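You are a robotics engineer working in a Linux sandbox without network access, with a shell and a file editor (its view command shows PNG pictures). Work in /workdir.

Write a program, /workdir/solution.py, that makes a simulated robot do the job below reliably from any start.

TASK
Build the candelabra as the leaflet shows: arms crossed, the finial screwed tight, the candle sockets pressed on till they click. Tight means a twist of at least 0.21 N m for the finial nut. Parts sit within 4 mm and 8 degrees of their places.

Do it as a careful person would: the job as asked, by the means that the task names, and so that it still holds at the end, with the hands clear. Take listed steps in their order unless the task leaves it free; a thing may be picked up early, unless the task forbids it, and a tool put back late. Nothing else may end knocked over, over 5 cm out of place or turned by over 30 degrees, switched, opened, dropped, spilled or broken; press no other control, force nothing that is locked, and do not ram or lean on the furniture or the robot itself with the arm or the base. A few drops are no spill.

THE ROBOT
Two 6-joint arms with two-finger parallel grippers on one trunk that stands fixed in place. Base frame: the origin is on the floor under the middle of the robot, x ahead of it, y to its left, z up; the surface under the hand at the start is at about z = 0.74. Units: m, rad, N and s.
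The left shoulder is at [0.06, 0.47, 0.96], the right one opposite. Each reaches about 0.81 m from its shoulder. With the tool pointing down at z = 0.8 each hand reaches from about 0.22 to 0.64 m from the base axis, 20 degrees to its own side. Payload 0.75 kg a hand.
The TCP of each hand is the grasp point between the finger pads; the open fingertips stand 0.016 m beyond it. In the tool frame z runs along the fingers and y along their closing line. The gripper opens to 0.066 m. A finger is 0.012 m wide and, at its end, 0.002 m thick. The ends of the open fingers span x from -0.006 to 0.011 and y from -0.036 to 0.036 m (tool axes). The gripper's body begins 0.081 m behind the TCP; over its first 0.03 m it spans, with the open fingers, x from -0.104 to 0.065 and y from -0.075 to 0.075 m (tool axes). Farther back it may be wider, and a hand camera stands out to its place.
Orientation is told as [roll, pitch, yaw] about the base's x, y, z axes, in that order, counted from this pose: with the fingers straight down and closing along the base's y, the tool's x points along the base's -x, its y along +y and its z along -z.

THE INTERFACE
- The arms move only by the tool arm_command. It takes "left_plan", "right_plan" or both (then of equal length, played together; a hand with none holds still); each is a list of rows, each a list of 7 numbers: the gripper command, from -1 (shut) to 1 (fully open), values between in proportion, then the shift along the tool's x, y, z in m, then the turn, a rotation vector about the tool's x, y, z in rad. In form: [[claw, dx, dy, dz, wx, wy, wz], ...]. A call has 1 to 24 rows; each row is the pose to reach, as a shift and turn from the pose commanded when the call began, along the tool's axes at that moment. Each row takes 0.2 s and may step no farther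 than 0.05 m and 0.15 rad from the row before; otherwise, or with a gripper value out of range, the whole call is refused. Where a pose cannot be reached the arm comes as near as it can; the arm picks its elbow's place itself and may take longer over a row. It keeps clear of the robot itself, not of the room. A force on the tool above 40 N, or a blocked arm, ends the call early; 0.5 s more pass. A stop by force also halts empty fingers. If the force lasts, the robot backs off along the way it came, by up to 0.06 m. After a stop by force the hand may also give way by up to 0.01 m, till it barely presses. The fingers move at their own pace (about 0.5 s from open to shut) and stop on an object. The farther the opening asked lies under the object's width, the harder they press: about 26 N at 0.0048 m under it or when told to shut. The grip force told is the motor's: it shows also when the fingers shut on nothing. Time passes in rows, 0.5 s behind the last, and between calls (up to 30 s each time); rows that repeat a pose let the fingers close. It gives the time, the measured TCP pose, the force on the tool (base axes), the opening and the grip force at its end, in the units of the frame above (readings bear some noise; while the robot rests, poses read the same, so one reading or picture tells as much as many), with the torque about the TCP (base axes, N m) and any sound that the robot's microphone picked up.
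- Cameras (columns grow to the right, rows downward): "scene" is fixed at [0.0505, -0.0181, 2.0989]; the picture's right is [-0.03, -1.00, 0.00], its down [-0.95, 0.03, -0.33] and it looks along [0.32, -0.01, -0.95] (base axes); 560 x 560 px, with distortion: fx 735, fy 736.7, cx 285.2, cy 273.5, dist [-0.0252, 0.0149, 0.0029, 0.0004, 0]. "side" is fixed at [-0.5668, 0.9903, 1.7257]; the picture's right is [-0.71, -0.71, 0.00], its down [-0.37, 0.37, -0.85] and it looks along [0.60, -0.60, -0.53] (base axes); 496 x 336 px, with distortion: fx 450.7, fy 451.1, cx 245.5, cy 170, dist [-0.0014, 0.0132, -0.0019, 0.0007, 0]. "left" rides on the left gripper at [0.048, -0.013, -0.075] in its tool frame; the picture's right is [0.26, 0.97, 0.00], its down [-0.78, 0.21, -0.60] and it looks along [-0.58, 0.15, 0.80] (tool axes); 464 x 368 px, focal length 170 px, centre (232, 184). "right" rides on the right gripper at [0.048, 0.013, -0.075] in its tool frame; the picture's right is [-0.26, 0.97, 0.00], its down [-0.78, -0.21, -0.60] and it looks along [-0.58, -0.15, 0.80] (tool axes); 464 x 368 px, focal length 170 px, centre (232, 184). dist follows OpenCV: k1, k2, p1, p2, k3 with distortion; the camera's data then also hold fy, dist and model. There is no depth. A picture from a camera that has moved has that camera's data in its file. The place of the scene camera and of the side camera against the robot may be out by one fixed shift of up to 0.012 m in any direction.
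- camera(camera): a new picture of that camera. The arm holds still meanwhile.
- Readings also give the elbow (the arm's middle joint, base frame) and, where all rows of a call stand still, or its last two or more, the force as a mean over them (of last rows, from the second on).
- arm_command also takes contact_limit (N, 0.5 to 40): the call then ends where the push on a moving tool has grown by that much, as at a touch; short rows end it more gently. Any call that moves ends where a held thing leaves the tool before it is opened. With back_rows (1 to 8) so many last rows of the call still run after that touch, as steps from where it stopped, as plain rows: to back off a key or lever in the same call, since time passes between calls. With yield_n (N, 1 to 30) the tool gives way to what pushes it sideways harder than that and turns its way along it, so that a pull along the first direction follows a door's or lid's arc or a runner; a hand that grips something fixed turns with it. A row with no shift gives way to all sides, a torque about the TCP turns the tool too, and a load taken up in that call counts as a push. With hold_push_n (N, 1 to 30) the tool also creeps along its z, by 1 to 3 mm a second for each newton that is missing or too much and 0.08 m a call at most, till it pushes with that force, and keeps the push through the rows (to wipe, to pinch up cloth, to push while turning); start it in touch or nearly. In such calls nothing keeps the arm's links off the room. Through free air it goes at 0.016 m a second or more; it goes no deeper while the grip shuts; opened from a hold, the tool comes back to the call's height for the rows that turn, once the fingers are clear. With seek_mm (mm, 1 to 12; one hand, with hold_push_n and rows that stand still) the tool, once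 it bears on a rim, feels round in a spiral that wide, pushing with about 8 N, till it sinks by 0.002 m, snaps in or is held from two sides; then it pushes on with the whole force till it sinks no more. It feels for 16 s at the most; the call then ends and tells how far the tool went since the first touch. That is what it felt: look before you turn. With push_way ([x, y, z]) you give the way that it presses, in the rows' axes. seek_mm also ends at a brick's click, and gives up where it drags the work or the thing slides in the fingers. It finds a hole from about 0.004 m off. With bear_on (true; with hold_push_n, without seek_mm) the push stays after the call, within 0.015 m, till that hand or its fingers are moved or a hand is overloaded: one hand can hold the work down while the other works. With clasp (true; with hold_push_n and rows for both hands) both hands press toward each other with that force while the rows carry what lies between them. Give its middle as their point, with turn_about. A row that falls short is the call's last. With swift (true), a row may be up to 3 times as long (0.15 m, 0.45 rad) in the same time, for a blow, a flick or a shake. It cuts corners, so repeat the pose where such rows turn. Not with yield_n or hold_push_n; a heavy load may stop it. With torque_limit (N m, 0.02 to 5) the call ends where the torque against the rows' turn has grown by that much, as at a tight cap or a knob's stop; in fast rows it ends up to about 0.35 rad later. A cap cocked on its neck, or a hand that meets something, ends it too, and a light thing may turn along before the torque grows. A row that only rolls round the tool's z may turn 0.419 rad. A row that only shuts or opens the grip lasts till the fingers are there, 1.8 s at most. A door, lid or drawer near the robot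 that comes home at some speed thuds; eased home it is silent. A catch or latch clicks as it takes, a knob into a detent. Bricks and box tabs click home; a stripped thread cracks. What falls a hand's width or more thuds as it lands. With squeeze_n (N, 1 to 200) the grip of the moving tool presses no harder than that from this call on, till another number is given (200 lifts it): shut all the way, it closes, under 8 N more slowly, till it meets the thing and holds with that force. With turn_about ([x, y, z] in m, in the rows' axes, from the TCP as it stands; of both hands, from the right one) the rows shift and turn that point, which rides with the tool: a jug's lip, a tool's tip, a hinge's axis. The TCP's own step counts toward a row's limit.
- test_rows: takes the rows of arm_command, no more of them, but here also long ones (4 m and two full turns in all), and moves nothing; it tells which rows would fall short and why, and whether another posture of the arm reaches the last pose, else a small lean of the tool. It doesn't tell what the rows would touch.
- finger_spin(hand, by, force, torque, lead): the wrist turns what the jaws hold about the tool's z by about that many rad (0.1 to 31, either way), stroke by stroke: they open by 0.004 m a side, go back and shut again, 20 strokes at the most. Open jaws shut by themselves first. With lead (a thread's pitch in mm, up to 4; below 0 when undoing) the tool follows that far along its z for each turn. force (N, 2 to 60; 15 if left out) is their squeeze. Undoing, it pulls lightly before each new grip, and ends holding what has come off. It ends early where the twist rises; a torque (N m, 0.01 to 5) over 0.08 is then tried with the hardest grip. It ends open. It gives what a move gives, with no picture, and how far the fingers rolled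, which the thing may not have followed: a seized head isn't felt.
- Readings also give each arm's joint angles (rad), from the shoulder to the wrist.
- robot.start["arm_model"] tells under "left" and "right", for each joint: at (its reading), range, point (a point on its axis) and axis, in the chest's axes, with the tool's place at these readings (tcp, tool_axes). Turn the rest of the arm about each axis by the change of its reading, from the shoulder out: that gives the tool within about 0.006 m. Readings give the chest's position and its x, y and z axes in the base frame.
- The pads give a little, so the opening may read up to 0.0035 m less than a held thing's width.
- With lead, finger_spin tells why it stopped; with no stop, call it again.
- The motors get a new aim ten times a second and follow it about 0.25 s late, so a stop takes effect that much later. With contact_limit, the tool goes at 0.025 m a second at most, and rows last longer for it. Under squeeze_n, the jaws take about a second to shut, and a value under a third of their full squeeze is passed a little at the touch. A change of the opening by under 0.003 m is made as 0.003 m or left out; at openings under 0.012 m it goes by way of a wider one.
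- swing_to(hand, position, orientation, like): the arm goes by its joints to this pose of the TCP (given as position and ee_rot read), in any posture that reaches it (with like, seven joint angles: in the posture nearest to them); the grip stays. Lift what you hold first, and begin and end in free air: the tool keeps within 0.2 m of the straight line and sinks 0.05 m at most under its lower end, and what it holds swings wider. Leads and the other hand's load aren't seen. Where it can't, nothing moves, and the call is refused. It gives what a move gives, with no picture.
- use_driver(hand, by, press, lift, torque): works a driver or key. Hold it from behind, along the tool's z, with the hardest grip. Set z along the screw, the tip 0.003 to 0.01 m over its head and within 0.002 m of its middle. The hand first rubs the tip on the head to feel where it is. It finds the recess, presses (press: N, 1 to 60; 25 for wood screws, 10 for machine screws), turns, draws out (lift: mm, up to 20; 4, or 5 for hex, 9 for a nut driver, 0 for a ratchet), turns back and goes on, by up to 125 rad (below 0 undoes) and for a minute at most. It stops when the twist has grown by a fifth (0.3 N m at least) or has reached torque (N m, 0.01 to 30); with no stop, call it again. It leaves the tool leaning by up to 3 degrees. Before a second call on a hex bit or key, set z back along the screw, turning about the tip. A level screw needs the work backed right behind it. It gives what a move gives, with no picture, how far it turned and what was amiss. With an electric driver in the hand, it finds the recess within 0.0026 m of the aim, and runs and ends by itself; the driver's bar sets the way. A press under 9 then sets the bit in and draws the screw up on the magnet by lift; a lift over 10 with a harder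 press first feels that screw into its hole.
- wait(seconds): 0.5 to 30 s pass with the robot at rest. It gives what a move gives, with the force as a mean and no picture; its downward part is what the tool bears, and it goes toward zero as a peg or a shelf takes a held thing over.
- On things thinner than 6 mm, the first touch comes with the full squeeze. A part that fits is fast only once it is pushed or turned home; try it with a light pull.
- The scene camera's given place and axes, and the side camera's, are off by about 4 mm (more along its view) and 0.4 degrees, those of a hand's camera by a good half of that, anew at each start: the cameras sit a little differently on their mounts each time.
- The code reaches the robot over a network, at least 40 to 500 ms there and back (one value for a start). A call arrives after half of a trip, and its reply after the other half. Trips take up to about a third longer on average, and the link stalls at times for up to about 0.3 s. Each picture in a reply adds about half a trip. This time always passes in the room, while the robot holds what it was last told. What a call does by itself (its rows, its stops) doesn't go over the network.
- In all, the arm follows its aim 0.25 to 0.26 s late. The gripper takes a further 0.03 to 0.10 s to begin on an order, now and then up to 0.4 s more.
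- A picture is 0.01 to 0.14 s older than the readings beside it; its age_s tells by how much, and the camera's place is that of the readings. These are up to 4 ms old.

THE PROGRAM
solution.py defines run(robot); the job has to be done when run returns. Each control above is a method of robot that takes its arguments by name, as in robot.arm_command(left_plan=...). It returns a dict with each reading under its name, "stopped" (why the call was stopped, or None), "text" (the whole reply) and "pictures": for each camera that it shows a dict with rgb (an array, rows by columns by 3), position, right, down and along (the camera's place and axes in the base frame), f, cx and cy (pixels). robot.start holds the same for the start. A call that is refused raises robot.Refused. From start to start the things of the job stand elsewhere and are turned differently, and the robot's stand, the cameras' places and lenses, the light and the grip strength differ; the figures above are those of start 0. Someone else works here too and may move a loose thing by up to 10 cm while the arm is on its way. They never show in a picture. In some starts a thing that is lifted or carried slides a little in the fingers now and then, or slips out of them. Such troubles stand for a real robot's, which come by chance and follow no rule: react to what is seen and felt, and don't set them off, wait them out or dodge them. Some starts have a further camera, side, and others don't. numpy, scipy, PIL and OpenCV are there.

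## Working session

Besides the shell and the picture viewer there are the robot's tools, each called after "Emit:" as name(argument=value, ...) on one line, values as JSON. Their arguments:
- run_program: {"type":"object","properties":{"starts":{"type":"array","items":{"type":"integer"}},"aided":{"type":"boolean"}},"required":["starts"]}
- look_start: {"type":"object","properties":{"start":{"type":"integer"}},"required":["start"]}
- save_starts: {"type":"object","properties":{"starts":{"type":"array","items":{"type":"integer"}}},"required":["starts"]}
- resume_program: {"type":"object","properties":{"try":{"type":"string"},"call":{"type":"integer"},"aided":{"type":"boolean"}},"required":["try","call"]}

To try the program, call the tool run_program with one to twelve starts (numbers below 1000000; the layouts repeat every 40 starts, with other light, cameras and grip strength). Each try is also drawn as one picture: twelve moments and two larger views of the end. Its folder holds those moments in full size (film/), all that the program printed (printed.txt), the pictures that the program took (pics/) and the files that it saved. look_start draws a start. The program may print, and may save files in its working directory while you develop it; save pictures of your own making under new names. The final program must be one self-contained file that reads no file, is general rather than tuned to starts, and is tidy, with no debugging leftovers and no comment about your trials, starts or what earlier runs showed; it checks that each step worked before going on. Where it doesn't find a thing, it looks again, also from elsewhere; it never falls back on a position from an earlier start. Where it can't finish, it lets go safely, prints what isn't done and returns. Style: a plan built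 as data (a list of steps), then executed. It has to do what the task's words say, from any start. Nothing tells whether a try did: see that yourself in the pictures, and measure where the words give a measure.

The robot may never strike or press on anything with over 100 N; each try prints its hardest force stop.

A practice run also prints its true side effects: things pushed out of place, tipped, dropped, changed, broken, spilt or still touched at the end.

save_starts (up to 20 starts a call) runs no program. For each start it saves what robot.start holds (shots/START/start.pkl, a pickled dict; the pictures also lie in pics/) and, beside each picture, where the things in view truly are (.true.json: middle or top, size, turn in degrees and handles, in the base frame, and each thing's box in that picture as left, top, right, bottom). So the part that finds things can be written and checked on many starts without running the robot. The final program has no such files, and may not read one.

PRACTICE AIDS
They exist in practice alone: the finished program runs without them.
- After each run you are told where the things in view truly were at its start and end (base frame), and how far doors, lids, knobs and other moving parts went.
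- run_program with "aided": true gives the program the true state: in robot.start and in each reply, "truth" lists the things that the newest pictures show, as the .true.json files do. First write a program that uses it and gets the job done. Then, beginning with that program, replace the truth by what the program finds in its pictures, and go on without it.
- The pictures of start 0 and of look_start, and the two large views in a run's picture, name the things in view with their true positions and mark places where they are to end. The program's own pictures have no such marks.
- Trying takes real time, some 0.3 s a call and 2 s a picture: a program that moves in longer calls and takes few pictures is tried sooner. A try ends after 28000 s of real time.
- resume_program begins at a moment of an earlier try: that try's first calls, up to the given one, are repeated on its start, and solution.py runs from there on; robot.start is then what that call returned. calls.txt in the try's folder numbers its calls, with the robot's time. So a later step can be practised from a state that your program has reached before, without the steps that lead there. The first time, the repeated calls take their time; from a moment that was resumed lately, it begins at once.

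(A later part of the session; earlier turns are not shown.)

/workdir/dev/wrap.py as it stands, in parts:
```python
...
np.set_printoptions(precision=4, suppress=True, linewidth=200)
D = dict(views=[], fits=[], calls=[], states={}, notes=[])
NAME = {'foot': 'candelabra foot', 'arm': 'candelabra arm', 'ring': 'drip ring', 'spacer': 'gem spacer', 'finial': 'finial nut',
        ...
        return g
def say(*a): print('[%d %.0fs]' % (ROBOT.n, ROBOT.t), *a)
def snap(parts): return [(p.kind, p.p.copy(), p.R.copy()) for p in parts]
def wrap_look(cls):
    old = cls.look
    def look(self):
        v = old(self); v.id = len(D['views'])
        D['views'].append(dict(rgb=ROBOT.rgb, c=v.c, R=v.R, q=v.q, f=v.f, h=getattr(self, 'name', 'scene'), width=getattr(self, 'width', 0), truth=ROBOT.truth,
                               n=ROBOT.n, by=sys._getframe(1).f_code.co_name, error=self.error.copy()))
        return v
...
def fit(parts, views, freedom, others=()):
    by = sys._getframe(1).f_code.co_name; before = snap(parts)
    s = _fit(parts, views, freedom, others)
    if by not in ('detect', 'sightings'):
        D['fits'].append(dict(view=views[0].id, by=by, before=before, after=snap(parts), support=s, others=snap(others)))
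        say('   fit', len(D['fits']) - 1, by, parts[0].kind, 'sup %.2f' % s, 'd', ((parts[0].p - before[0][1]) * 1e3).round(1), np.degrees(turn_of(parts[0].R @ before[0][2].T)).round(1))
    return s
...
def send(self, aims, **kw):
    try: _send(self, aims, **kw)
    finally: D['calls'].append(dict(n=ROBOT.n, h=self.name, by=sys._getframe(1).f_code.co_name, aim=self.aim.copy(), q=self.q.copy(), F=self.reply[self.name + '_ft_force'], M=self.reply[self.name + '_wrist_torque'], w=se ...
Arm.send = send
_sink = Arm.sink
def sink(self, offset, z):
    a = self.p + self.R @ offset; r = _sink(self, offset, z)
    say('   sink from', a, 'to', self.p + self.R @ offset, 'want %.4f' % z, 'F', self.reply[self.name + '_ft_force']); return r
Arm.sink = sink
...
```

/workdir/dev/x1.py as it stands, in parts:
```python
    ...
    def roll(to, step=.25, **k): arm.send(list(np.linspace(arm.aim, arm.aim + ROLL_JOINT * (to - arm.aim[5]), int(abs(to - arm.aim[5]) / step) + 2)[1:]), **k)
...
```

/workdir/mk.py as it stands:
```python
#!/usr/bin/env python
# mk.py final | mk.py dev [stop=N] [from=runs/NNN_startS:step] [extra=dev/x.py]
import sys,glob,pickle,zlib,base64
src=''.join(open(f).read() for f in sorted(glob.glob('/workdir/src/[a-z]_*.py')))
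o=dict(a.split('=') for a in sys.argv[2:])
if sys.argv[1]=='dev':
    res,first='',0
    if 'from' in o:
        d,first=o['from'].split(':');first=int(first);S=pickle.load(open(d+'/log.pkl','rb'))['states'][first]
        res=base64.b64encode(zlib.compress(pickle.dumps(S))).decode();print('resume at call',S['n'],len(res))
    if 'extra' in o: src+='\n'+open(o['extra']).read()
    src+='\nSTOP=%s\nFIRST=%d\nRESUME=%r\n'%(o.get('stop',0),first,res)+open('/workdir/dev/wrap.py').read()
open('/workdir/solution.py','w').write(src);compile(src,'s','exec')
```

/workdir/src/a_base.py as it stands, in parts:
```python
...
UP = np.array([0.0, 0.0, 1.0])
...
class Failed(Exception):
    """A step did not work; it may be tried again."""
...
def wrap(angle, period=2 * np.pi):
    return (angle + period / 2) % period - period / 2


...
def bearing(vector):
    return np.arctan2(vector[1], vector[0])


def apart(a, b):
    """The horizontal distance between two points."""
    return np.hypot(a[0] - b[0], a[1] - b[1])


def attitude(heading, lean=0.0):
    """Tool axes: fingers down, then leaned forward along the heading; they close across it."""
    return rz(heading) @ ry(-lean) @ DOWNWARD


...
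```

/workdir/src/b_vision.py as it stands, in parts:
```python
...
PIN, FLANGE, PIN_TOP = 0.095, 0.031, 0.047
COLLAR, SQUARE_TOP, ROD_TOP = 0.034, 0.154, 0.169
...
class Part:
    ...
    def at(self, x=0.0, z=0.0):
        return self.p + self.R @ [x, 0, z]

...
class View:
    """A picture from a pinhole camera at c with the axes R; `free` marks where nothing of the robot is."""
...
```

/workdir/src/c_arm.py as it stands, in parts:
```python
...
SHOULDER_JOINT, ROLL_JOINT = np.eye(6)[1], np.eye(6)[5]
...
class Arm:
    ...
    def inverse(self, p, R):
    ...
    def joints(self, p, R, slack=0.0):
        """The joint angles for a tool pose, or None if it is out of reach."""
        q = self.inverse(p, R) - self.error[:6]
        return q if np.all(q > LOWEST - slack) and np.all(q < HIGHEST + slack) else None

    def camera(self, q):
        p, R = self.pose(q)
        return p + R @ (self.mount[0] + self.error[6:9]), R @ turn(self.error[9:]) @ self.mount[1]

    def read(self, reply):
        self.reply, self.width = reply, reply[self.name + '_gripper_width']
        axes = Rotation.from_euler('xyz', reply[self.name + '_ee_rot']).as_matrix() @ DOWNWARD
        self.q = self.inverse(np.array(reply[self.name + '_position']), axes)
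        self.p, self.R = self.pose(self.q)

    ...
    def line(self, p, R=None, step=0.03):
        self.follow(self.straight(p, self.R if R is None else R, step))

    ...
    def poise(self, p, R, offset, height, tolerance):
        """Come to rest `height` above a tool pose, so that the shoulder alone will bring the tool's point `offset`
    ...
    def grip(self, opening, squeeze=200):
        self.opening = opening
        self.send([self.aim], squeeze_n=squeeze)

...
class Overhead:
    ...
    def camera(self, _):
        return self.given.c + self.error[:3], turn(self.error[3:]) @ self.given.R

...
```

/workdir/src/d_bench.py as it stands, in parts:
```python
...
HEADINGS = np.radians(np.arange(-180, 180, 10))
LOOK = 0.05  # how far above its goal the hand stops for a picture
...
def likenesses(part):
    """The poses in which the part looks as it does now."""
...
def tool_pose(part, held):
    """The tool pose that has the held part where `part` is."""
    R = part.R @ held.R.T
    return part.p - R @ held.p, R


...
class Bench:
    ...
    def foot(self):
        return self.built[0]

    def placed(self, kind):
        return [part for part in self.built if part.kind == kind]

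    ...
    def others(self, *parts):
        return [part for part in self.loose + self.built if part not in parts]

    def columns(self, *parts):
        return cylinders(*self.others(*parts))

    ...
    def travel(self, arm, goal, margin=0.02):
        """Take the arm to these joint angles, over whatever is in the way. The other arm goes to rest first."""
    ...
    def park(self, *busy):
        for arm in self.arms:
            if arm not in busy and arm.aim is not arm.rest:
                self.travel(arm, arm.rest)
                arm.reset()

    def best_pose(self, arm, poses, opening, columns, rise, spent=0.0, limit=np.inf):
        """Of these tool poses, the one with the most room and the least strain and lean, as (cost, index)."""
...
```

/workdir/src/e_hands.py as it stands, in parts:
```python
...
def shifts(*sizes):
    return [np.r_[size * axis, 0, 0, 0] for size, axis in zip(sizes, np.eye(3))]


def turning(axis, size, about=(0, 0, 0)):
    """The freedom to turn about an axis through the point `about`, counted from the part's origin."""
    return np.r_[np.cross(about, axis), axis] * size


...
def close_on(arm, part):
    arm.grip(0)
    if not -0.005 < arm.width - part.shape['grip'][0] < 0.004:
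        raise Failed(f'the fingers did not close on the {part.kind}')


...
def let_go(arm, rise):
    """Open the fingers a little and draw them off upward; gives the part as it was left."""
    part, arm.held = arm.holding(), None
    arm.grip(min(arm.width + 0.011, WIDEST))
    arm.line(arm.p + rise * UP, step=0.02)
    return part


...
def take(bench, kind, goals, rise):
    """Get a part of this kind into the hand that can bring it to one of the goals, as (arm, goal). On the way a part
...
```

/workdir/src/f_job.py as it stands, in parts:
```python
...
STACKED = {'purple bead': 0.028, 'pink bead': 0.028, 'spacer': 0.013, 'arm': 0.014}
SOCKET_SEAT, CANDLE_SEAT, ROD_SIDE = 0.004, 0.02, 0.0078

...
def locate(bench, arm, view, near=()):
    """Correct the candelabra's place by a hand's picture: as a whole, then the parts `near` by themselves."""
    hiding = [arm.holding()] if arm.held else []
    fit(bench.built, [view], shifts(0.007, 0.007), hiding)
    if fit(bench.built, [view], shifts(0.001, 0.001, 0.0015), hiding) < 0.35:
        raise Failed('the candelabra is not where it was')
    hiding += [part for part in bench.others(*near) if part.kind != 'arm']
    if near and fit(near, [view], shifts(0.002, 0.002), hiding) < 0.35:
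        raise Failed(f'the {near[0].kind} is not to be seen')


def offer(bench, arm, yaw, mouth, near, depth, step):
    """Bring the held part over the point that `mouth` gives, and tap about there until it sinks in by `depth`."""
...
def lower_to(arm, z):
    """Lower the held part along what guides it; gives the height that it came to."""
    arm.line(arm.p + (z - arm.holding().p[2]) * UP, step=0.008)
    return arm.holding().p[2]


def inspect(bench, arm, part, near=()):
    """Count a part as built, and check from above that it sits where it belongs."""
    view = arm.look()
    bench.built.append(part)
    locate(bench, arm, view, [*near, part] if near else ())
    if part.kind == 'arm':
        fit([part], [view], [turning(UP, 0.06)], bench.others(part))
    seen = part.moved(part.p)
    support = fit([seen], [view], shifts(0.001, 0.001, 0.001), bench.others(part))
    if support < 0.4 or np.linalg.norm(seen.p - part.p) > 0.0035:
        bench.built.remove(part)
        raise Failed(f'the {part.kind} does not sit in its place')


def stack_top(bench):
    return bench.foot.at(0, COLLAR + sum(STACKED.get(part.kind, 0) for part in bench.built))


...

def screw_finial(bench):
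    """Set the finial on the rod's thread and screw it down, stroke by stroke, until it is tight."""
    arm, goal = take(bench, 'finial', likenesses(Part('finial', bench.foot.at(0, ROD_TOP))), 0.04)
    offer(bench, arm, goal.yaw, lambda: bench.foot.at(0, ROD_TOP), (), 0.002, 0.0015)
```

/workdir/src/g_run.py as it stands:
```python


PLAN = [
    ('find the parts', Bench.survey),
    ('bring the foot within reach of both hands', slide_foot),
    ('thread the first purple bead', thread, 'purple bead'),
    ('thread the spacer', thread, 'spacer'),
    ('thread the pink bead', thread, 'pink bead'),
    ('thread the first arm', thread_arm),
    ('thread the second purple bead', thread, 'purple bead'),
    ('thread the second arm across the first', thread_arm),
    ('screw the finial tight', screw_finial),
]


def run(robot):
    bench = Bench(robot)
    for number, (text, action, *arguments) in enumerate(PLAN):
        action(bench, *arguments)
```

```bash
cd /workdir
python - <<'E'
s=open('src/f_job.py').read()
a=s.index('def screw_finial(')
s=s[:a]+'''def roll(arm, angle, pace, **options):
    arm.send(list(np.linspace(arm.aim, arm.aim + ROLL_JOINT * angle, int(abs(angle) / pace) + 2)[1:]), **options)


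def bear(arm, angle):
    """Lean on what is held, or ease off, by turning the shoulder's command."""
    arm.send(list(np.linspace(arm.aim, arm.aim + SHOULDER_JOINT * angle, int(abs(angle) / 0.008) + 2)[1:]))


def start_finial(bench):
    """Set the finial on the rod's tip and give it a first turn; a light pull tells whether the thread has caught."""
    arm, goal = take(bench, 'finial', likenesses(Part('finial', bench.foot.at(0, ROD_TOP))), 0.04)
    yaw = goal.yaw + arm.inverse(*tool_pose(goal, arm.held))[5] + 2.3
    for _ in range(4):
        offer(bench, arm, yaw, lambda: bench.foot.at(0, ROD_TOP), (), 0.0015, 0.0015)
        roll(arm, STROKE - arm.aim[5], 0.24)
        height = arm.p[2]
        bear(arm, -0.05)
        if arm.p[2] < height + 0.003:
            bear(arm, 0.025)
            arm.held = None
            bench.built.append(Part('finial', bench.foot.at(0, ROD_TOP - 0.005)))
            return arm.grip(0.046)
        arm.line(arm.p + 0.03 * UP)
    raise Failed('the finial does not catch the thread')


def grip_finial(bench, arm, angle):
    """Take the finial on the rod, with the wrist's axis on the rod's and at this angle, and lean on it."""
    finial, = bench.placed('finial')
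    arm.grip(0.046)
    roll(arm, angle - arm.aim[5], 0.39)
    locate(bench, arm, arm.look())
    p, R = finial.at(0, 0.03), attitude(bearing(arm.R[:, 1]) - np.pi / 2)
    arm.poise(p, R, np.zeros(3), 0.004, 0.0005)
    arm.sink(np.zeros(3), p[2])
    close_on(arm, finial)
    bear(arm, 0.02)


def screw_finial(bench):
    """Run the finial down, stroke by stroke, and tighten it by the flats. Leaning on it keeps the foot still."""
    finial, = bench.placed('finial')
    arm = min(bench.arms, key=lambda arm: apart(arm.p, finial.p))
    for _ in range(12):
        grip_finial(bench, arm, -STROKE)
        roll(arm, 2 * STROKE, 0.24, torque_limit=0.12)
        finial.p[2] = max(finial.p[2] - PITCH * (arm.q[5] + STROKE) / (2 * np.pi), stack_top(bench)[2])
        seated = arm.reply['stopped']
        arm.send([arm.q - arm.lag.mean(axis=0)])
        if seated and finial.p[2] < stack_top(bench)[2] + 2 * PITCH:
            break
    else:
        raise Failed('the finial does not run down')
    grip_finial(bench, arm, -1.0)
    widths = [arm.width]
    for _ in range(2):
        bear(arm, -0.02)
        grip_finial(bench, arm, -1.0 + len(widths) * np.pi / 12)
        widths.append(arm.width)
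    if np.argmin(widths) < 2:
        bear(arm, -0.02)
        grip_finial(bench, arm, -1.0 + np.argmin(widths) * np.pi / 12)
    twists = [0]
    while np.mean(twists[-2:]) < TIGHT:
        if len(twists) > 25:
            raise Failed('the finial does not get tight')
        roll(arm, 0.04, 0.02)
        twists.append(arm.reply[arm.name + '_wrist_torque'][2])
    print(f'The finial is tightened to {np.mean(twists[-2:]):.2f} N m.')
    arm.send([arm.q - arm.lag.mean(axis=0)])
    arm.grip(0.046)
    arm.line(arm.p + LOOK * UP)
    bench.built.remove(finial)
    inspect(bench, arm, Part('finial', stack_top(bench)))
    bench.built += [Part('pin', part.at(x, FLANGE)) for part in bench.placed('arm') for x in (-PIN, PIN)]


def pile(bench, pin):
    """A pin and what sits on it."""
    return [part for part in bench.built if apart(part.p, pin.p) < 0.02]


def crown(bench, kind):
    """Put a ring, socket or candle on the next pin that lacks one, beginning far from the candles' rack."""
    rest, mouth = CROWN[kind]
    pin = max((pin for pin in bench.placed('pin') if all(part.kind != kind for part in pile(bench, pin))),
              key=lambda pin: apart(pin.p, bench.arms[1].shoulder))
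    arm, goal = take(bench, kind, likenesses(Part(kind, pin.at(0, rest + 0.004))), mouth - rest + 0.035)
    offer(bench, arm, goal.yaw, lambda: pin.at(0, mouth), pile(bench, pin), 0.004, 0.0015)
    if lower_to(arm, pin.p[2] + rest - 0.002) > pin.p[2] + rest + 0.0035:
        raise Failed(f'the {kind} sticks on the way down')
    let_go(arm, LOOK)
    inspect(bench, arm, Part(kind, pin.at(0, rest)), pile(bench, pin))


def press_socket(bench):
    """Press the last socket down with the shut fingers in its cup until it clicks."""
    socket, tip = bench.placed('socket')[-1], np.array([0.002, 0, 0.016])
    axes = [attitude(heading, lean) for lean in (0, 0.1, 0.2, 0.3, 0.4) for heading in HEADINGS]
    poses = [(socket.at(0, 0.028) - R @ tip, R) for R in axes]
    (_, index), arm = min(((bench.best_pose(arm, poses, 0, bench.columns(socket), 0.04), arm) for arm in bench.arms),
                          key=lambda option: option[0][0])
    if index is None:
        raise Failed('no hand can press the socket')
    p, R = poses[index]
    arm.opening = 0
    bench.travel(arm, arm.joints(p + 0.04 * UP, R))
    locate(bench, arm, arm.look(), pile(bench, socket))
    arm.poise(socket.at(0, 0.035) - R @ tip, R, tip, 0.008, 0.0007)
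    arm.sink(tip, socket.p[2] + 0.023)
    p, lag = arm.p, arm.q - arm.aim
    for depth in np.arange(0.003, 0.04, 0.003):
        arm.send([arm.joints(p - depth * UP, R, 0.1) - lag] * 2)
        clicked = arm.heard('snap', 'click')
        if clicked or arm.reply[arm.name + '_ft_force'][2] > 33:
            break
    arm.line(p + LOOK * UP, R, 0.012)
    if not clicked:
        raise Failed('the socket does not click')
    socket.p[2] -= 0.0015
'''
s=s.replace("SOCKET_SEAT, CANDLE_SEAT, ROD_SIDE = 0.004, 0.02, 0.0078","""ROD_SIDE, PITCH = 0.0078, 0.00088
STROKE = 2.7  # how far the wrist rolls to either side
TIGHT = 0.38  # the wrist's reading for a tight finial; it includes the wrist's own friction

# The height above a pin's flange at which a part comes to rest, and that at which it has to find its way in.
CROWN = {'ring': (0, PIN_TOP - FLANGE), 'socket': (0.0055, PIN_TOP - FLANGE), 'candle': (0.022, 0.039)}""")
s=s.replace("""    fit(bench.built, [view], shifts(0.007, 0.007), hiding)
""","""    fit(bench.built, [view], shifts(0.007, 0.007), hiding)
    if bench.placed('arm'):
        fit(bench.built, [view], [turning(UP, 0.08)], hiding)
""")
s=s.replace("""    if part.kind == 'arm':
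        fit([part], [view], [turning(UP, 0.06)], bench.others(part))
""","""    for bar in bench.placed('arm') if not near else ():
        fit([bar], [view], [turning(UP, 0.06)], bench.others(bar))
""")
open('src/f_job.py','w').write(s)
s=open('src/c_arm.py').read()
s=s.replace("""    def look(self):
        view = View(self.robot.camera(camera=self.name)""","""    def heard(self, *sounds):
        return any(sound in line for line in self.reply['text'].splitlines() if 'heard' in line for sound in sounds)

    def look(self):
        view = View(self.robot.camera(camera=self.name)""")
open('src/c_arm.py','w').write(s)
s=open('src/g_run.py').read()
s=s.replace("""    ('screw the finial tight', screw_finial),
""","""    ('start the finial on its thread', start_finial),
    ('screw the finial tight', screw_finial),
    *[(f'put on drip ring {n}', crown, 'ring') for n in (1, 2, 3, 4)],
    *[step for n in (1, 2, 3, 4) for step in ((f'put on socket {n}', crown, 'socket'),
                                              (f'press socket {n} until it clicks', press_socket))],
    *[(f'put in candle {n}', crown, 'candle') for n in (1, 2, 3, 4)],
""")
s=s.replace("        action(bench, *arguments)\n","        action(bench, *arguments)\n    bench.park()\n")
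open('src/g_run.py','w').write(s)
s=open('dev/wrap.py').read()
s=s.replace("""        say('   fit', len(D['fits']) - 1, by, parts[0].kind,""","""        if VERBOSE or s < .45 or by != 'locate' or parts[0].kind != 'foot': say('   fit', len(D['fits']) - 1, by, parts[0].kind,""")
s=s.replace("D = dict(views","VERBOSE = False\nD = dict(views")
s=s.replace("""    finally:
        say('end real""","""    finally:
        open('printed_full.txt', 'w').write('\\n'.join(LINES))
        print('\\n'.join([l[:170] for l in LINES if 'FAILED' in l or '!' in l or 'N m' in l][-14:] + [l for l in LINES if '== step' in l][-1:]))
        print('end real""")
s=s.replace("def say(*a): print('[%d %.0fs]' % (ROBOT.n, ROBOT.t), *a)","LINES = []\ndef say(*a): LINES.append(' '.join(map(str, ['[%d %.0fs]' % (ROBOT.n, ROBOT.t), *a])))")
open('dev/wrap.py','w').write(s)
E
./mk.py dev from=runs/034_start0:8
```

```text
resume at call 254 316116
```

Emit:
resume_program(try="runs/034_start0", call=254, aided=true)

```text
start 0: the program ran to its end; ended at 793 s after 226 calls; force stops 0; side effects: cb dish is still touched; picture: runs/040_start0/film.png
truly, at the start (base frame, m): candelabra foot middle [0.476, -0.028, 0.824], turned 102.0 degrees; faceted bead middle [0.638, 0.089, 0.754], turned 77.0 degrees; gem spacer middle [0.512, 0.29, 0.746], turned 156.0 degrees; faceted bead middle [0.577, 0.242, 0.754], turned 170.0 degrees; candelabra arm middle [0.465, 0.136, 0.763], turned 2.0 degrees; faceted bead middle [0.325, 0.05, 0.754], turned 138.0 degrees; candelabra arm middle [0.401, 0.219, 0.763], turned 10.0 degrees; drip ring middle [0.337, -0.157, 0.747], turned -95.0 degrees; taper candle middle [0.538, -0.201, 0.8], turned -102.0 degrees; drip ring middle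 [0.609, -0.083, 0.747], turned -5.0 degrees; taper candle middle [0.527, -0.252, 0.8], turned -102.0 degrees; drip ring middle [0.317, -0.032, 0.747], turned 162.0 degrees; taper candle middle [0.516, -0.303, 0.8], turned -102.0 degrees; drip ring middle [0.61, 0.0, 0.747], turned 157.0 degrees; taper candle middle [0.505, -0.353, 0.8], turned -102.0 degrees; finial nut middle [0.331, 0.359, 0.755], turned -145.0 degrees
truly, at the end (base frame, m): candelabra foot middle [0.321, -0.002, 0.825], turned 122.0 degrees; faceted bead middle [0.322, -0.001, 0.871], turned -24.0 degrees; gem spacer middle [0.321, -0.001, 0.809], turned 82.0 degrees; faceted bead middle [0.321, -0.001, 0.829], turned 91.0 degrees; candelabra arm middle [0.321, -0.002, 0.867], turned -59.0 degrees; faceted bead middle [0.321, -0.002, 0.788], turned 68.0 degrees; candelabra arm middle [0.322, -0.002, 0.909], turned -150.0 degrees; drip ring middle [0.404, 0.047, 0.924], turned 176.0 degrees; taper candle middle [0.538, -0.201, 0.8], turned -102.0 degrees; drip ring middle [0.609, -0.083, 0.747], turned -5.0 degrees; taper candle middle [0.527, -0.252, 0.8], turned -102.0 degrees; drip ring middle [0.431, -0.168, 0.747], turned -15.0 degrees; taper candle middle [0.516, -0.303, 0.8], turned -102.0 degrees; drip ring middle [0.61, 0.0, 0.747], turned 157.0 degrees; taper candle middle [0.505, -0.353, 0.8], turned -102.0 degrees; finial nut middle [0.322, -0.002, 0.921], turned 28.0 degrees
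The finial is tightened to 0.40 N m.
[386 649s]   ! arm_command ['stopped in row 3 (left hand): the torque grew by the amount asked; the commanded pose is now the measured one']
[480 793s] FAILED Failed('the ring sticks on the way down')
[450 737s] == step 10 put on drip ring 1 real 143
end real 162
```

```bash
cd /workdir && wc -l src/*.py dev/*.py && cat src/a_base.py src/b_vision.py
```

```text
    69 src/a_base.py
   380 src/b_vision.py
   302 src/c_arm.py
   296 src/d_bench.py
   140 src/e_hands.py
   344 src/f_job.py
    25 src/g_run.py
    62 dev/aid.py
   107 dev/core0.py
    11 dev/e10.py
    20 dev/e11.py
     7 dev/e12.py
    16 dev/e13.py
    18 dev/e14.py
    14 dev/e15.py
    20 dev/e16.py
    29 dev/e17.py
    14 dev/e18.py
    19 dev/e19.py
    22 dev/e2.py
    15 dev/e20.py
    24 dev/e3.py
    34 dev/e4.py
    14 dev/e5.py
     9 dev/e6.py
    20 dev/e7.py
    19 dev/e8.py
    24 dev/e9.py
     8 dev/park.py
    99 dev/wrap.py
    11 dev/x1.py
     5 dev/xlib.py
  2197 total
"""Build the candelabra of the leaflet with two arms.

The parts are found in the scene camera's picture and then serve as landmarks to calibrate both arms and
their cameras. The job itself is the list PLAN, which is worked off step by step; every step is checked.
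"""
import collections
import functools
import itertools

import cv2
import numpy as np
from scipy.optimize import least_squares, linear_sum_assignment
from scipy.spatial.transform import Rotation

TABLE = 0.74
UP = np.array([0.0, 0.0, 1.0])
DOWNWARD = np.diag([-1.0, 1.0, -1.0])


class Failed(Exception):
    """A step did not work; it may be tried again."""


# ---------------------------------------------------------------- geometry

def turn(vector):
    return cv2.Rodrigues(np.asarray(vector, float))[0]


def turn_of(matrix):
    return Rotation.from_matrix(matrix).as_rotvec()


def rz(angle):
    c, s = np.cos(angle), np.sin(angle)
    return np.array([[c, -s, 0], [s, c, 0], [0, 0, 1]])


def ry(angle):
    c, s = np.cos(angle), np.sin(angle)
    return np.array([[c, 0, s], [0, 1, 0], [-s, 0, c]])


def wrap(angle, period=2 * np.pi):
    return (angle + period / 2) % period - period / 2


def level(angle):
    """The horizontal unit vector at this angle."""
    return np.array([np.cos(angle), np.sin(angle), 0.0])


def bearing(vector):
    return np.arctan2(vector[1], vector[0])


def apart(a, b):
    """The horizontal distance between two points."""
    return np.hypot(a[0] - b[0], a[1] - b[1])


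def attitude(heading, lean=0.0):
    """Tool axes: fingers down, then leaned forward along the heading; they close across it."""
    return rz(heading) @ ry(-lean) @ DOWNWARD


def ramp(value, low, high):
    return np.clip((value - low) / (high - low), 0, 1)


# ---------------------------------------------------------------- the parts

def annulus(inner, outer, *centres):
    return lambda u, v: np.any([abs(np.hypot(u - c, v) - (inner + outer) / 2) <= (outer - inner) / 2
                                for c in centres or (0,)], axis=0)


def strips(u0, u1, v0, v1):
    return lambda u, v: (abs(u) >= u0) & (abs(u) <= u1) & (abs(v) >= v0) & (abs(v) <= v1)


def rectangle(u, v, z):
    corners = [(u, v, z), (-u, v, z), (-u, -v, z), (u, -v, z)]
    return list(zip(corners, corners[1:] + corners[:1]))


def solid(*circles, sides=28, x=0.0):
    """The corners of the convex solid that these circles (radius, height) span."""
    angles = (np.arange(sides) + 0.5) * 2 * np.pi / sides
    return np.vstack([np.c_[x + r * np.cos(angles), r * np.sin(angles), z + 0 * angles] for r, z in circles])


PIN, FLANGE, PIN_TOP = 0.095, 0.031, 0.047
COLLAR, SQUARE_TOP, ROD_TOP = 0.034, 0.154, 0.169
CANDLE_HOLES = (-0.078, -0.026, 0.026, 0.078)
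MAT, GREY, PURPLE, PINK, WARM, BRIGHT, DIM = range(7)

# Each kind of part, upright with its origin under its middle:
#   rims   circles (radius, height, offset along x) and
#   lines  straight edges that show from above,
#   hulls  convex solids whose outlines show,
#   zones  what a map from above shows at a height round it (tone, height, region),
#   body   upright cylinders (offset along x, radius, height) that enclose it,
#   grip   its width between the fingers, the height at which they hold it and how far beyond the TCP that is,
#   leans  how far the hand may lean for that, if not as it likes,
#   period the turn after which it looks the same, if it is not round.
BEAD = dict(hulls=[solid((0.0117, 0.028), (0.018, 0.019), (0.018, 0.009))], rims=[(0.006, 0.028, 0)],
            body=[(0, 0.019, 0.028)], grip=(0.037, 0.014, 0.005))
KINDS = {
    'foot': dict(rims=[(0.07, 0.014, 0), (0.03, 0.023, 0)], grip=(0.009, 0.058, 0.005), leans=(0.75, 0.85, 0.95),
                 body=[(0, 0.07, 0.014), (0, 0.03, 0.024), (0, 0.014, COLLAR)],
                 zones=[(GREY, 0.012, annulus(0, 0.064)), (BRIGHT, 0.012, annulus(0.02, 0.06)),
                        (MAT, 0.008, annulus(0.076, 0.083))]),
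    'rod': dict(hulls=[solid((0.0053, COLLAR), (0.0053, SQUARE_TOP - 0.001), sides=4),
                       solid((0.0025, SQUARE_TOP + 0.004), (0.0025, ROD_TOP), sides=12)], body=[(0, 0.005, ROD_TOP)]),
    'rack': dict(lines=rectangle(0.105, 0.0275, 0.025), period=np.pi,
                 body=[(x, 0.032, 0.027) for x in np.linspace(-0.085, 0.085, 7)],
                 zones=[(WARM, 0.025, strips(0, 0.1, 0, 0.022)), (MAT, 0.02, strips(0, 0.1, 0.035, 0.042)),
                        (MAT, 0.02, strips(0.112, 0.12, 0, 0.025))]),
    'arm': dict(rims=[(0.0145, 0.014, 0), (0.011, FLANGE, -PIN), (0.011, FLANGE, PIN)],
                hulls=[solid((0.0035, FLANGE + 0.003), (0.0035, PIN_TOP), sides=12, x=x) for x in (-PIN, PIN)],
                lines=rectangle(0.004, 0.004, 0.014) + [((0.016 * s, y, 0.011), (0.062 * s, y, 0.011))
                                                        for s in (-1, 1) for y in (-0.006, 0.006)],
                period=np.pi, grip=(0.029, 0.009, 0.009), leans=(0, 0.15, 0.3, 0.45),
                body=[(0, 0.0145, 0.014)] + [(x * s, r, h) for s in (-1, 1) for x, r, h in (
                    (0.022, 0.007, 0.012), (0.034, 0.007, 0.012), (0.046, 0.007, 0.012), (0.058, 0.007, 0.012),
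                    (0.07, 0.007, 0.016), (0.08, 0.007, 0.024), (PIN, 0.011, FLANGE), (PIN, 0.004, PIN_TOP))],
                zones=[(GREY, 0.011, strips(0, 0.066, 0, 0.004)), (MAT, 0.011, strips(0.022, 0.07, 0.011, 0.016)),
                       (GREY, 0.014, annulus(0.007, 0.012)), (GREY, FLANGE, annulus(0, 0.009, -PIN, PIN))]),
    'pin': dict(rims=[(0.011, 0, 0)], hulls=[solid((0.0035, 0.003), (0.0035, PIN_TOP - FLANGE), sides=12)],
                body=[(0, 0.0035, PIN_TOP - FLANGE)]),
    'purple bead': dict(BEAD, zones=[(PURPLE, 0.018, annulus(0.011, 0.016)), (MAT, 0.016, annulus(0.024, 0.028))]),
    'pink bead': dict(BEAD, zones=[(PINK, 0.018, annulus(0.011, 0.016)), (MAT, 0.016, annulus(0.024, 0.028))]),
    'finial': dict(hulls=[solid((0.011, 0), (0.011, 0.0135), (0.0144, 0.02), (0.0144, 0.029), (0.0015, 0.044))],
                   body=[(0, 0.015, 0.044)], grip=(0.028, 0.0245, 0.005), leans=(0,),
                   zones=[(PINK, 0.026, annulus(0, 0.011)), (MAT, 0.024, annulus(0.02, 0.024))]),
    'spacer': dict(rims=[(0.0158, 0.013, 0), (0.006, 0.013, 0)], body=[(0, 0.016, 0.013)], grip=(0.03, 0.009, 0.009),
                   zones=[(GREY, 0.013, annulus(0.008, 0.013)), (BRIGHT, 0.013, annulus(0.008, 0.012)),
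                          (DIM, 0.013, annulus(0, 0.003)), (MAT, 0.012, annulus(0.021, 0.025))]),
    'ring': dict(rims=[(0.0255, 0.014, 0), (0.0228, 0.014, 0), (0.004, 0.005, 0)], body=[(0, 0.026, 0.014)],
                 grip=(0.051, 0.009, 0.009),
                 zones=[(GREY, 0.008, annulus(0.008, 0.017)), (GREY, 0.012, annulus(0.018, 0.023)),
                        (MAT, 0.012, annulus(0.032, 0.037))]),
    'socket': dict(rims=[(0.0135, 0.035, 0), (0.0105, 0.035, 0)], body=[(0, 0.0135, 0.035)], grip=(0.027, 0.026, 0.006),
                   zones=[(GREY, 0.035, annulus(0.009, 0.012)), (GREY, 0.03, annulus(0, 0.006)),
                          (MAT, 0.035, annulus(0.018, 0.022))]),
    'candle': dict(hulls=[solid((0.01, 0), (0.01, 0.089))], rims=[(0.01, 0.089, 0)], body=[(0, 0.01, 0.109)],
                   grip=(0.02, 0.066, 0.006)),
}
LYING_FINIAL = [(PINK, 0.018, annulus(0, 0.01, -0.004)), (GREY, 0.02, annulus(0, 0.006, 0.015)),
                (MAT, 0.015, strips(0, 0.02, 0.02, 0.024))]


class Part:
    def __init__(self, kind, position, axes=None):
        self.kind, self.shape = kind, KINDS[kind]
        self.p = np.array(position, float)
        self.R = np.eye(3) if axes is None else axes

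    @property
    def yaw(self):
        return bearing(self.R[:, 0])

    @property
    def upright(self):
        return self.R[2, 2] > 0.9

    def at(self, x=0.0, z=0.0):
        return self.p + self.R @ [x, 0, z]

    def moved(self, position, axes=None):
        return Part(self.kind, position, self.R if axes is None else axes)

    def outline(self, view):
        """Points on the edges that the part shows in this view, and the edges' directions there."""
        points, along = [], []
        for radius, z, x in self.shape.get('rims', ()):
            angles = np.linspace(0, 2 * np.pi, int(12 + 1500 * radius), endpoint=False)
            c, s = np.cos(angles), np.sin(angles)
            points.append(np.c_[x + radius * c, radius * s, z + 0 * c])
            along.append(np.c_[-s, c, 0 * c])
        lines = list(self.shape.get('lines', ()))
        for cloud in self.shape.get('hulls', ()):
            pixels = np.float32(view.project(self.p + cloud @ self.R.T))
            corners = cloud[cv2.convexHull(pixels, returnPoints=False)[:, 0]]
            lines += zip(corners, np.roll(corners, 1, axis=0))
        for a, b in lines:
            step = np.subtract(b, a)
            count = int(np.linalg.norm(step) / 0.004) + 1
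            points.append(a + np.outer((np.arange(count) + 0.5) / count, step))
            along.append(np.tile(step / np.linalg.norm(step), (count, 1)))
        return self.p + np.vstack(points) @ self.R.T, np.vstack(along) @ self.R.T


# ---------------------------------------------------------------- pictures

class View:
    """A picture from a pinhole camera at c with the axes R; `free` marks where nothing of the robot is."""

    def __init__(self, picture):
        self.f, self.middle = picture['f'], np.array([picture['cx'], picture['cy']]) - 0.5
        self.c = np.array(picture['position'], float)
        self.R = Rotation.from_matrix(np.array([picture[k] for k in ('right', 'down', 'along')]).T).as_matrix()
        rgb = np.float32(picture['rgb'])
        self.free = np.ones(rgb.shape[:2], np.float32)
        if 'dist' in picture:
            def lens(fy):
                return np.array([[self.f, 0, self.middle[0]], [0, fy, self.middle[1]], [0, 0, 1]])
            rgb, self.free = (cv2.undistort(image, lens(picture['fy']), np.array(picture['dist'], float), None, lens(self.f))
                              for image in (rgb, self.free))
        self.rgb = cv2.GaussianBlur(rgb, (0, 0), 0.6)

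    def project(self, points):
        local = (np.asarray(points) - self.c) @ self.R
        return local[..., :2] / np.maximum(local[..., 2:], 0.01) * self.f + self.middle

    def on_plane(self, pixel, z):
        ray = self.R @ np.r_[(np.asarray(pixel) - self.middle) / self.f, 1]
        return self.c + ray * (z - self.c[2]) / ray[2]

    @staticmethod
    def sample(image, pixels):
        return cv2.remap(image, np.float32(pixels[..., 0]), np.float32(pixels[..., 1]), cv2.INTER_LINEAR)

    def region(self, points):
        """The pixels within the outline of these points."""
        outline = cv2.convexHull(np.int32(np.clip(self.project(points), -4000, 4000)))
        return cv2.fillConvexPoly(np.zeros(self.free.shape, np.uint8), outline, 1)

    def hide_fingers(self, fingers):
        near = cv2.dilate(sum(map(self.region, fingers)), np.ones((25, 25)))
        light = self.rgb.max(axis=2)
        dark = np.uint8(near * (light < max(0.42 * np.median(light[near == 0]), 1.6 * np.median(light[near > 0]))))
        dark = cv2.morphologyEx(dark, cv2.MORPH_OPEN, np.ones((3, 3)))
        self.free[cv2.dilate(dark, np.ones((5, 5))) > 0] = 0

    def tones(self):
        """Green, blue and brightness of each pixel, as logarithms against those of the mat."""
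        red, green, blue = np.moveaxis(np.log(self.rgb + 10), 2, 0)
        tones = np.dstack([green - (red + blue) / 2, blue - red, (red + green + blue) / 3])
        mat = tones[(tones[..., 0] > 0.1) & (abs(tones[..., 1]) < 0.25)]
        return tones - np.float32(np.median(mat, axis=0) if len(mat) else (0.16, 0, 4.8))

    def colours(self):
        """How much each pixel looks like MAT, GREY, PURPLE, PINK, WARM, BRIGHT and DIM."""
        green, blue, light = np.moveaxis(self.tones(), 2, 0)
        solid = ramp(np.hypot(green, blue / 2), 0.055, 0.115)
        gem = ramp(-green, 0.26, 0.36)
        warm = ramp(-blue, 0.18, 0.3) * (1 - gem)
        pink = gem * ramp(-blue, -0.1, 0.1)
        return np.float32(np.dstack([1 - solid, solid * (1 - gem) * (1 - warm), gem - pink, pink, warm,
                                     ramp(light, -0.3, 0.2), ramp(-light, -0.55, -0.1)]))


class Map:
    """What several views show on level planes over a rectangle of the table."""
    CELL = 0.002

    def __init__(self, views, low, high):
        self.x, self.y = (np.arange(low[k], high[k], self.CELL) for k in (0, 1))
        self.views = [(view, view.colours()) for view in views]
        self.layers = {}

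    def layer(self, height):
        if height not in self.layers:
            points = np.stack(np.broadcast_arrays(self.x[:, None], self.y[None, :], TABLE + height), axis=-1)
            total, weights = 0, 1e-6
            for view, colours in self.views:
                pixels, distance = view.project(points), np.linalg.norm(points - view.c, axis=-1)
                steep = ramp((view.c[2] - TABLE - height) / distance, 0.5, 0.9)
                weight = np.float32(view.sample(view.free, pixels) * steep ** 2 * (view.f / distance / 500) ** 2)[..., None]
                total = total + weight * np.dstack([view.sample(colours[..., k:k + 4], pixels) for k in (0, 4)])
                weights = weights + weight
            self.layers[height] = total / np.maximum(weights, 0.02)
        return self.layers[height]

    def score(self, zones, period=None):
        """For each cell: how well a part with these zones fits there (0 to 1), and its best yaw."""
        grid = np.arange(-64, 65) * self.CELL
        best, yaws = np.zeros((2, len(self.x), len(self.y)), np.float32)
        for yaw in np.arange(0, period, 0.07) if period else [0.0]:
            u, v, _ = np.moveaxis(np.stack(np.broadcast_arrays(grid[:, None], grid[None, :], 0), axis=-1) @ rz(yaw), 2, 0)
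            score = 1
            for tone, height, region in zones:
                kernel = np.float32(region(u, v))
                trim = 64 - np.abs(np.argwhere(kernel) - 64).max()
                kernel = kernel[trim:129 - trim, trim:129 - trim]
                score = score * cv2.filter2D(np.ascontiguousarray(self.layer(height)[..., tone]), -1,
                                             kernel / kernel.sum(), borderType=cv2.BORDER_CONSTANT)
            yaws[score > best] = yaw
            best = np.maximum(best, score)
        return cv2.GaussianBlur(best, (0, 0), 0.8), yaws

    def point(self, cell):
        return np.array([self.x[cell[0]], self.y[cell[1]], TABLE])

    def covered(self, part, margin):
        return np.any([np.hypot(self.x[:, None] - x, self.y[None, :] - y) < radius + margin
                       for x, y, radius, _, _ in cylinders(part)], axis=0)


def cylinders(*parts):
    """Upright cylinders (x, y, radius, bottom, top) that enclose the parts."""
    found = []
    for part in parts:
        for x, radius, height in part.shape['body']:
            if part.upright:
                found.append((*part.at(x)[:2], radius, part.p[2], part.p[2] + height))
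            else:
                found += [(*p[:2], radius, p[2] - radius, p[2] + radius)
                          for p in (part.at(x, z) for z in np.linspace(0.008, height - 0.008, 5))]
    return np.array(found).reshape(-1, 5)


def unhidden(points, eye, parts):
    """Which of the points are seen from the eye past these parts."""
    x, y, radius, bottom, top = cylinders(*parts).T[:, :, None]
    ray = eye - points
    first, last = (np.clip((z - points[:, 2]) / np.maximum(ray[:, 2], 1e-4), 0, 1) for z in (bottom, top))
    x, y = x - points[:, 0], y - points[:, 1]
    nearest = np.clip((x * ray[:, 0] + y * ray[:, 1]) / (ray[:, 0] ** 2 + ray[:, 1] ** 2), first, last)
    inside = np.hypot(x - nearest * ray[:, 0], y - nearest * ray[:, 1]) < radius + 0.001
    return ~np.any(inside & (last > first + 0.005), axis=0)


def edges(parts, view, others):
    """The points of the parts' edges that the view shows, and the edges' directions there."""
    found = []
    for part in parts:
        points, along = part.outline(view)
        seen = view.sample(view.free, view.project(points)[None])[0] > 0.99
        seen &= unhidden(points, view.c, [other for other in (*parts, *others) if other is not part])
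        found.append((points[seen], along[seen]))
    return [np.vstack(column) for column in zip(*found)]


def edge_profiles(parts, views, freedom, others, span):
    """For the points of the parts' edges: how many pixels each freedom moves them across the edge, the contrast at
    offsets of up to `span` pixels (by default as far as the freedom takes them), and how sharp they can be."""
    seen = []
    for view in views:
        points, along = edges(parts, view, others)
        if len(points) >= 8:
            pixels = view.project(points)
            tangent = view.project(points + 1e-4 * along) - pixels
            tangent /= np.linalg.norm(tangent, axis=1, keepdims=True) + 1e-12
            normal = tangent[:, ::-1] * [1, -1]
            shifted = [view.project(points + 0.01 * (f[:3] + np.cross(f[3:], points - parts[0].p))) for f in freedom]
            seen.append((view, pixels, tangent, normal, ((np.array(shifted) - pixels) * normal).sum(axis=2).T / 0.01,
                         np.hypot(0.5, 0.0003 * view.f / np.linalg.norm(points - view.c, axis=1))))
    if not seen:
        return None
    slope, blur = (np.concatenate([entry[k] for entry in seen]) for k in (4, 5))
    span = span or np.clip(np.ceil(1.6 * np.linalg.norm(slope, axis=1).max()), 2, 24)
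    offsets, strengths = np.arange(-span - 1, span + 1.01, 0.5), []
    for view, pixels, tangent, normal, _, _ in seen:
        across = pixels[:, None] + offsets[None, :, None] * normal[:, None]
        profile = sum(view.sample(view.rgb, across + k * tangent[:, None]) for k in (-1, 0, 1)) / 3
        light = profile.mean(axis=2, keepdims=True)
        profile = light + 2.2 * (profile - light)
        strengths.append(np.linalg.norm(profile[:, 2:] - profile[:, :-2], axis=2) / (light.mean(axis=1) + 25))
    return slope, np.vstack(strengths), offsets[1:-1], blur


def fit(parts, views, freedom, others=()):
    """Move the parts as one along `freedom` (rows of a shift and a turn, each as large as it may be off) until their
    edges lie on those of the pictures. Gives the share of the edges that this confirms."""
    freedom, moved, support = np.array(freedom, float), 0, 0.0
    for span in (None, 2.0, 2.0, 1.5):
        profiles = edge_profiles(parts, views, freedom, others, span)
        if profiles is None:
            return 0.0
        slope, strength, offsets, blur = profiles
        rows = np.arange(len(slope))
        if span is None:
            count = (61, 41, 17, 9, 5, 5)[len(freedom) - 1]
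            guesses = np.array(list(itertools.product(np.linspace(-1.5, 1.5, count), repeat=len(freedom))))
            cells = np.rint((guesses @ slope.T - offsets[0]) / 0.5).astype(int) + 1
            merit = np.pad(strength / (strength + 0.15), ((0, 0), (1, 1)))[rows, np.clip(cells, 0, len(offsets) + 1)]
            step = guesses[np.argmax(merit.mean(axis=1) - 0.004 * (guesses ** 2).sum(axis=1))]
        else:
            inner = strength[:, 1:-1]
            peaks = inner * ((inner >= strength[:, :-2]) & (inner > strength[:, 2:]))
            k = np.argmax(peaks * np.exp(-(offsets[1:-1] / span) ** 2), axis=1) + 1
            before, peak, after = strength[rows, k - 1], peaks[rows, k - 1], strength[rows, k + 1]
            error = offsets[k] + 0.25 * (after - before) / np.maximum(2 * peak - before - after, 1e-6) * (peak > 0)
            trust, step = ramp(peak, 0.02, 0.12), np.zeros(len(freedom))
            for _ in range(4):
                weight = trust / (1 + ((error - slope @ step) / blur) ** 2) / 2
                step = np.linalg.solve(slope.T * weight @ slope + np.eye(len(freedom)),
                                       slope.T * weight @ error - moved)
            support = np.mean(ramp(peak, 0.02, 0.06) * (abs(error - slope @ step) < 1.6 * blur))
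        moved = moved + step
        pivot, shift, twist = parts[0].p, (step @ freedom)[:3], turn((step @ freedom)[3:])
        for part in parts:
            part.p, part.R = pivot + shift + twist @ (part.p - pivot), twist @ part.R
    return support


def sliding(part, shift):
    """The freedom of a part that rests on the table."""
    freedom = [(shift, 0, 0, 0, 0, 0), (0, shift, 0, 0, 0, 0)]
    if 'period' in part.shape or not part.upright:
        freedom.append((0, 0, 0, 0, 0, shift * (12 if part.upright else 60)))
    return freedom


def candidates(chart, kind, taken, count):
    """The best places for a part of this kind, as (score, part), away from the parts `taken`."""
    shape, found = KINDS[kind], []
    poses = [(shape['zones'], shape.get('period'), False)] + [(LYING_FINIAL, 2 * np.pi, True)] * (kind == 'finial')
    for zones, period, lying in poses:
        score, yaws = chart.score(zones, period)
        for part in taken:
            score[chart.covered(part, 0.008)] = 0
        for _ in range(count):
            cell = np.unravel_index(np.argmax(score), score.shape)
            part = Part(kind, chart.point(cell), rz(yaws[cell]))
            if lying:
                part.p, part.R = part.at(0.022, 0.0145), part.R @ ry(-np.pi / 2)
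            found.append((float(score[cell]), part))
            score[chart.covered(part, 0.008)] = 0
    return sorted(found, key=lambda entry: -entry[0])


def detect(views, kinds, taken=(), low=(0.14, -0.66), high=(0.8, 0.62)):
    """Find one part for each entry of `kinds`, as far as the views show them."""
    chart, found, small = Map(views, low, high), [], []
    for kind in KINDS:
        count = kinds.count(kind)
        for score, part in candidates(chart, kind, [*taken, *found], count + 2) if count else ():
            if score > 0.2:
                part.score = score * fit([part], views, sliding(part, 0.002))
                small.append(part)
        if kind in ('foot', 'rack', 'arm'):
            found += sorted(small, key=lambda part: -part.score)[:count]
            small = []
    spots = []
    for part in small:
        spot = next((s for s in spots if apart(s[0].at(0, 0.02), part.at(0, 0.02)) < 0.02), None)
        spots.append([part]) if spot is None else spot.append(part)
    wanted = [kind for kind in kinds if kind not in ('foot', 'rack', 'arm')]
    choice = [[max((p for p in spot if p.kind == kind), key=lambda p: p.score, default=None) for spot in spots]
              for kind in wanted]
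    if spots and wanted:
        merit = [[part.score if part else 0 for part in row] for row in choice]
        found += [choice[i][j] for i, j in zip(*linear_sum_assignment(merit, maximize=True)) if choice[i][j]]
    return [part for part in found if part.score > 0.1]
```

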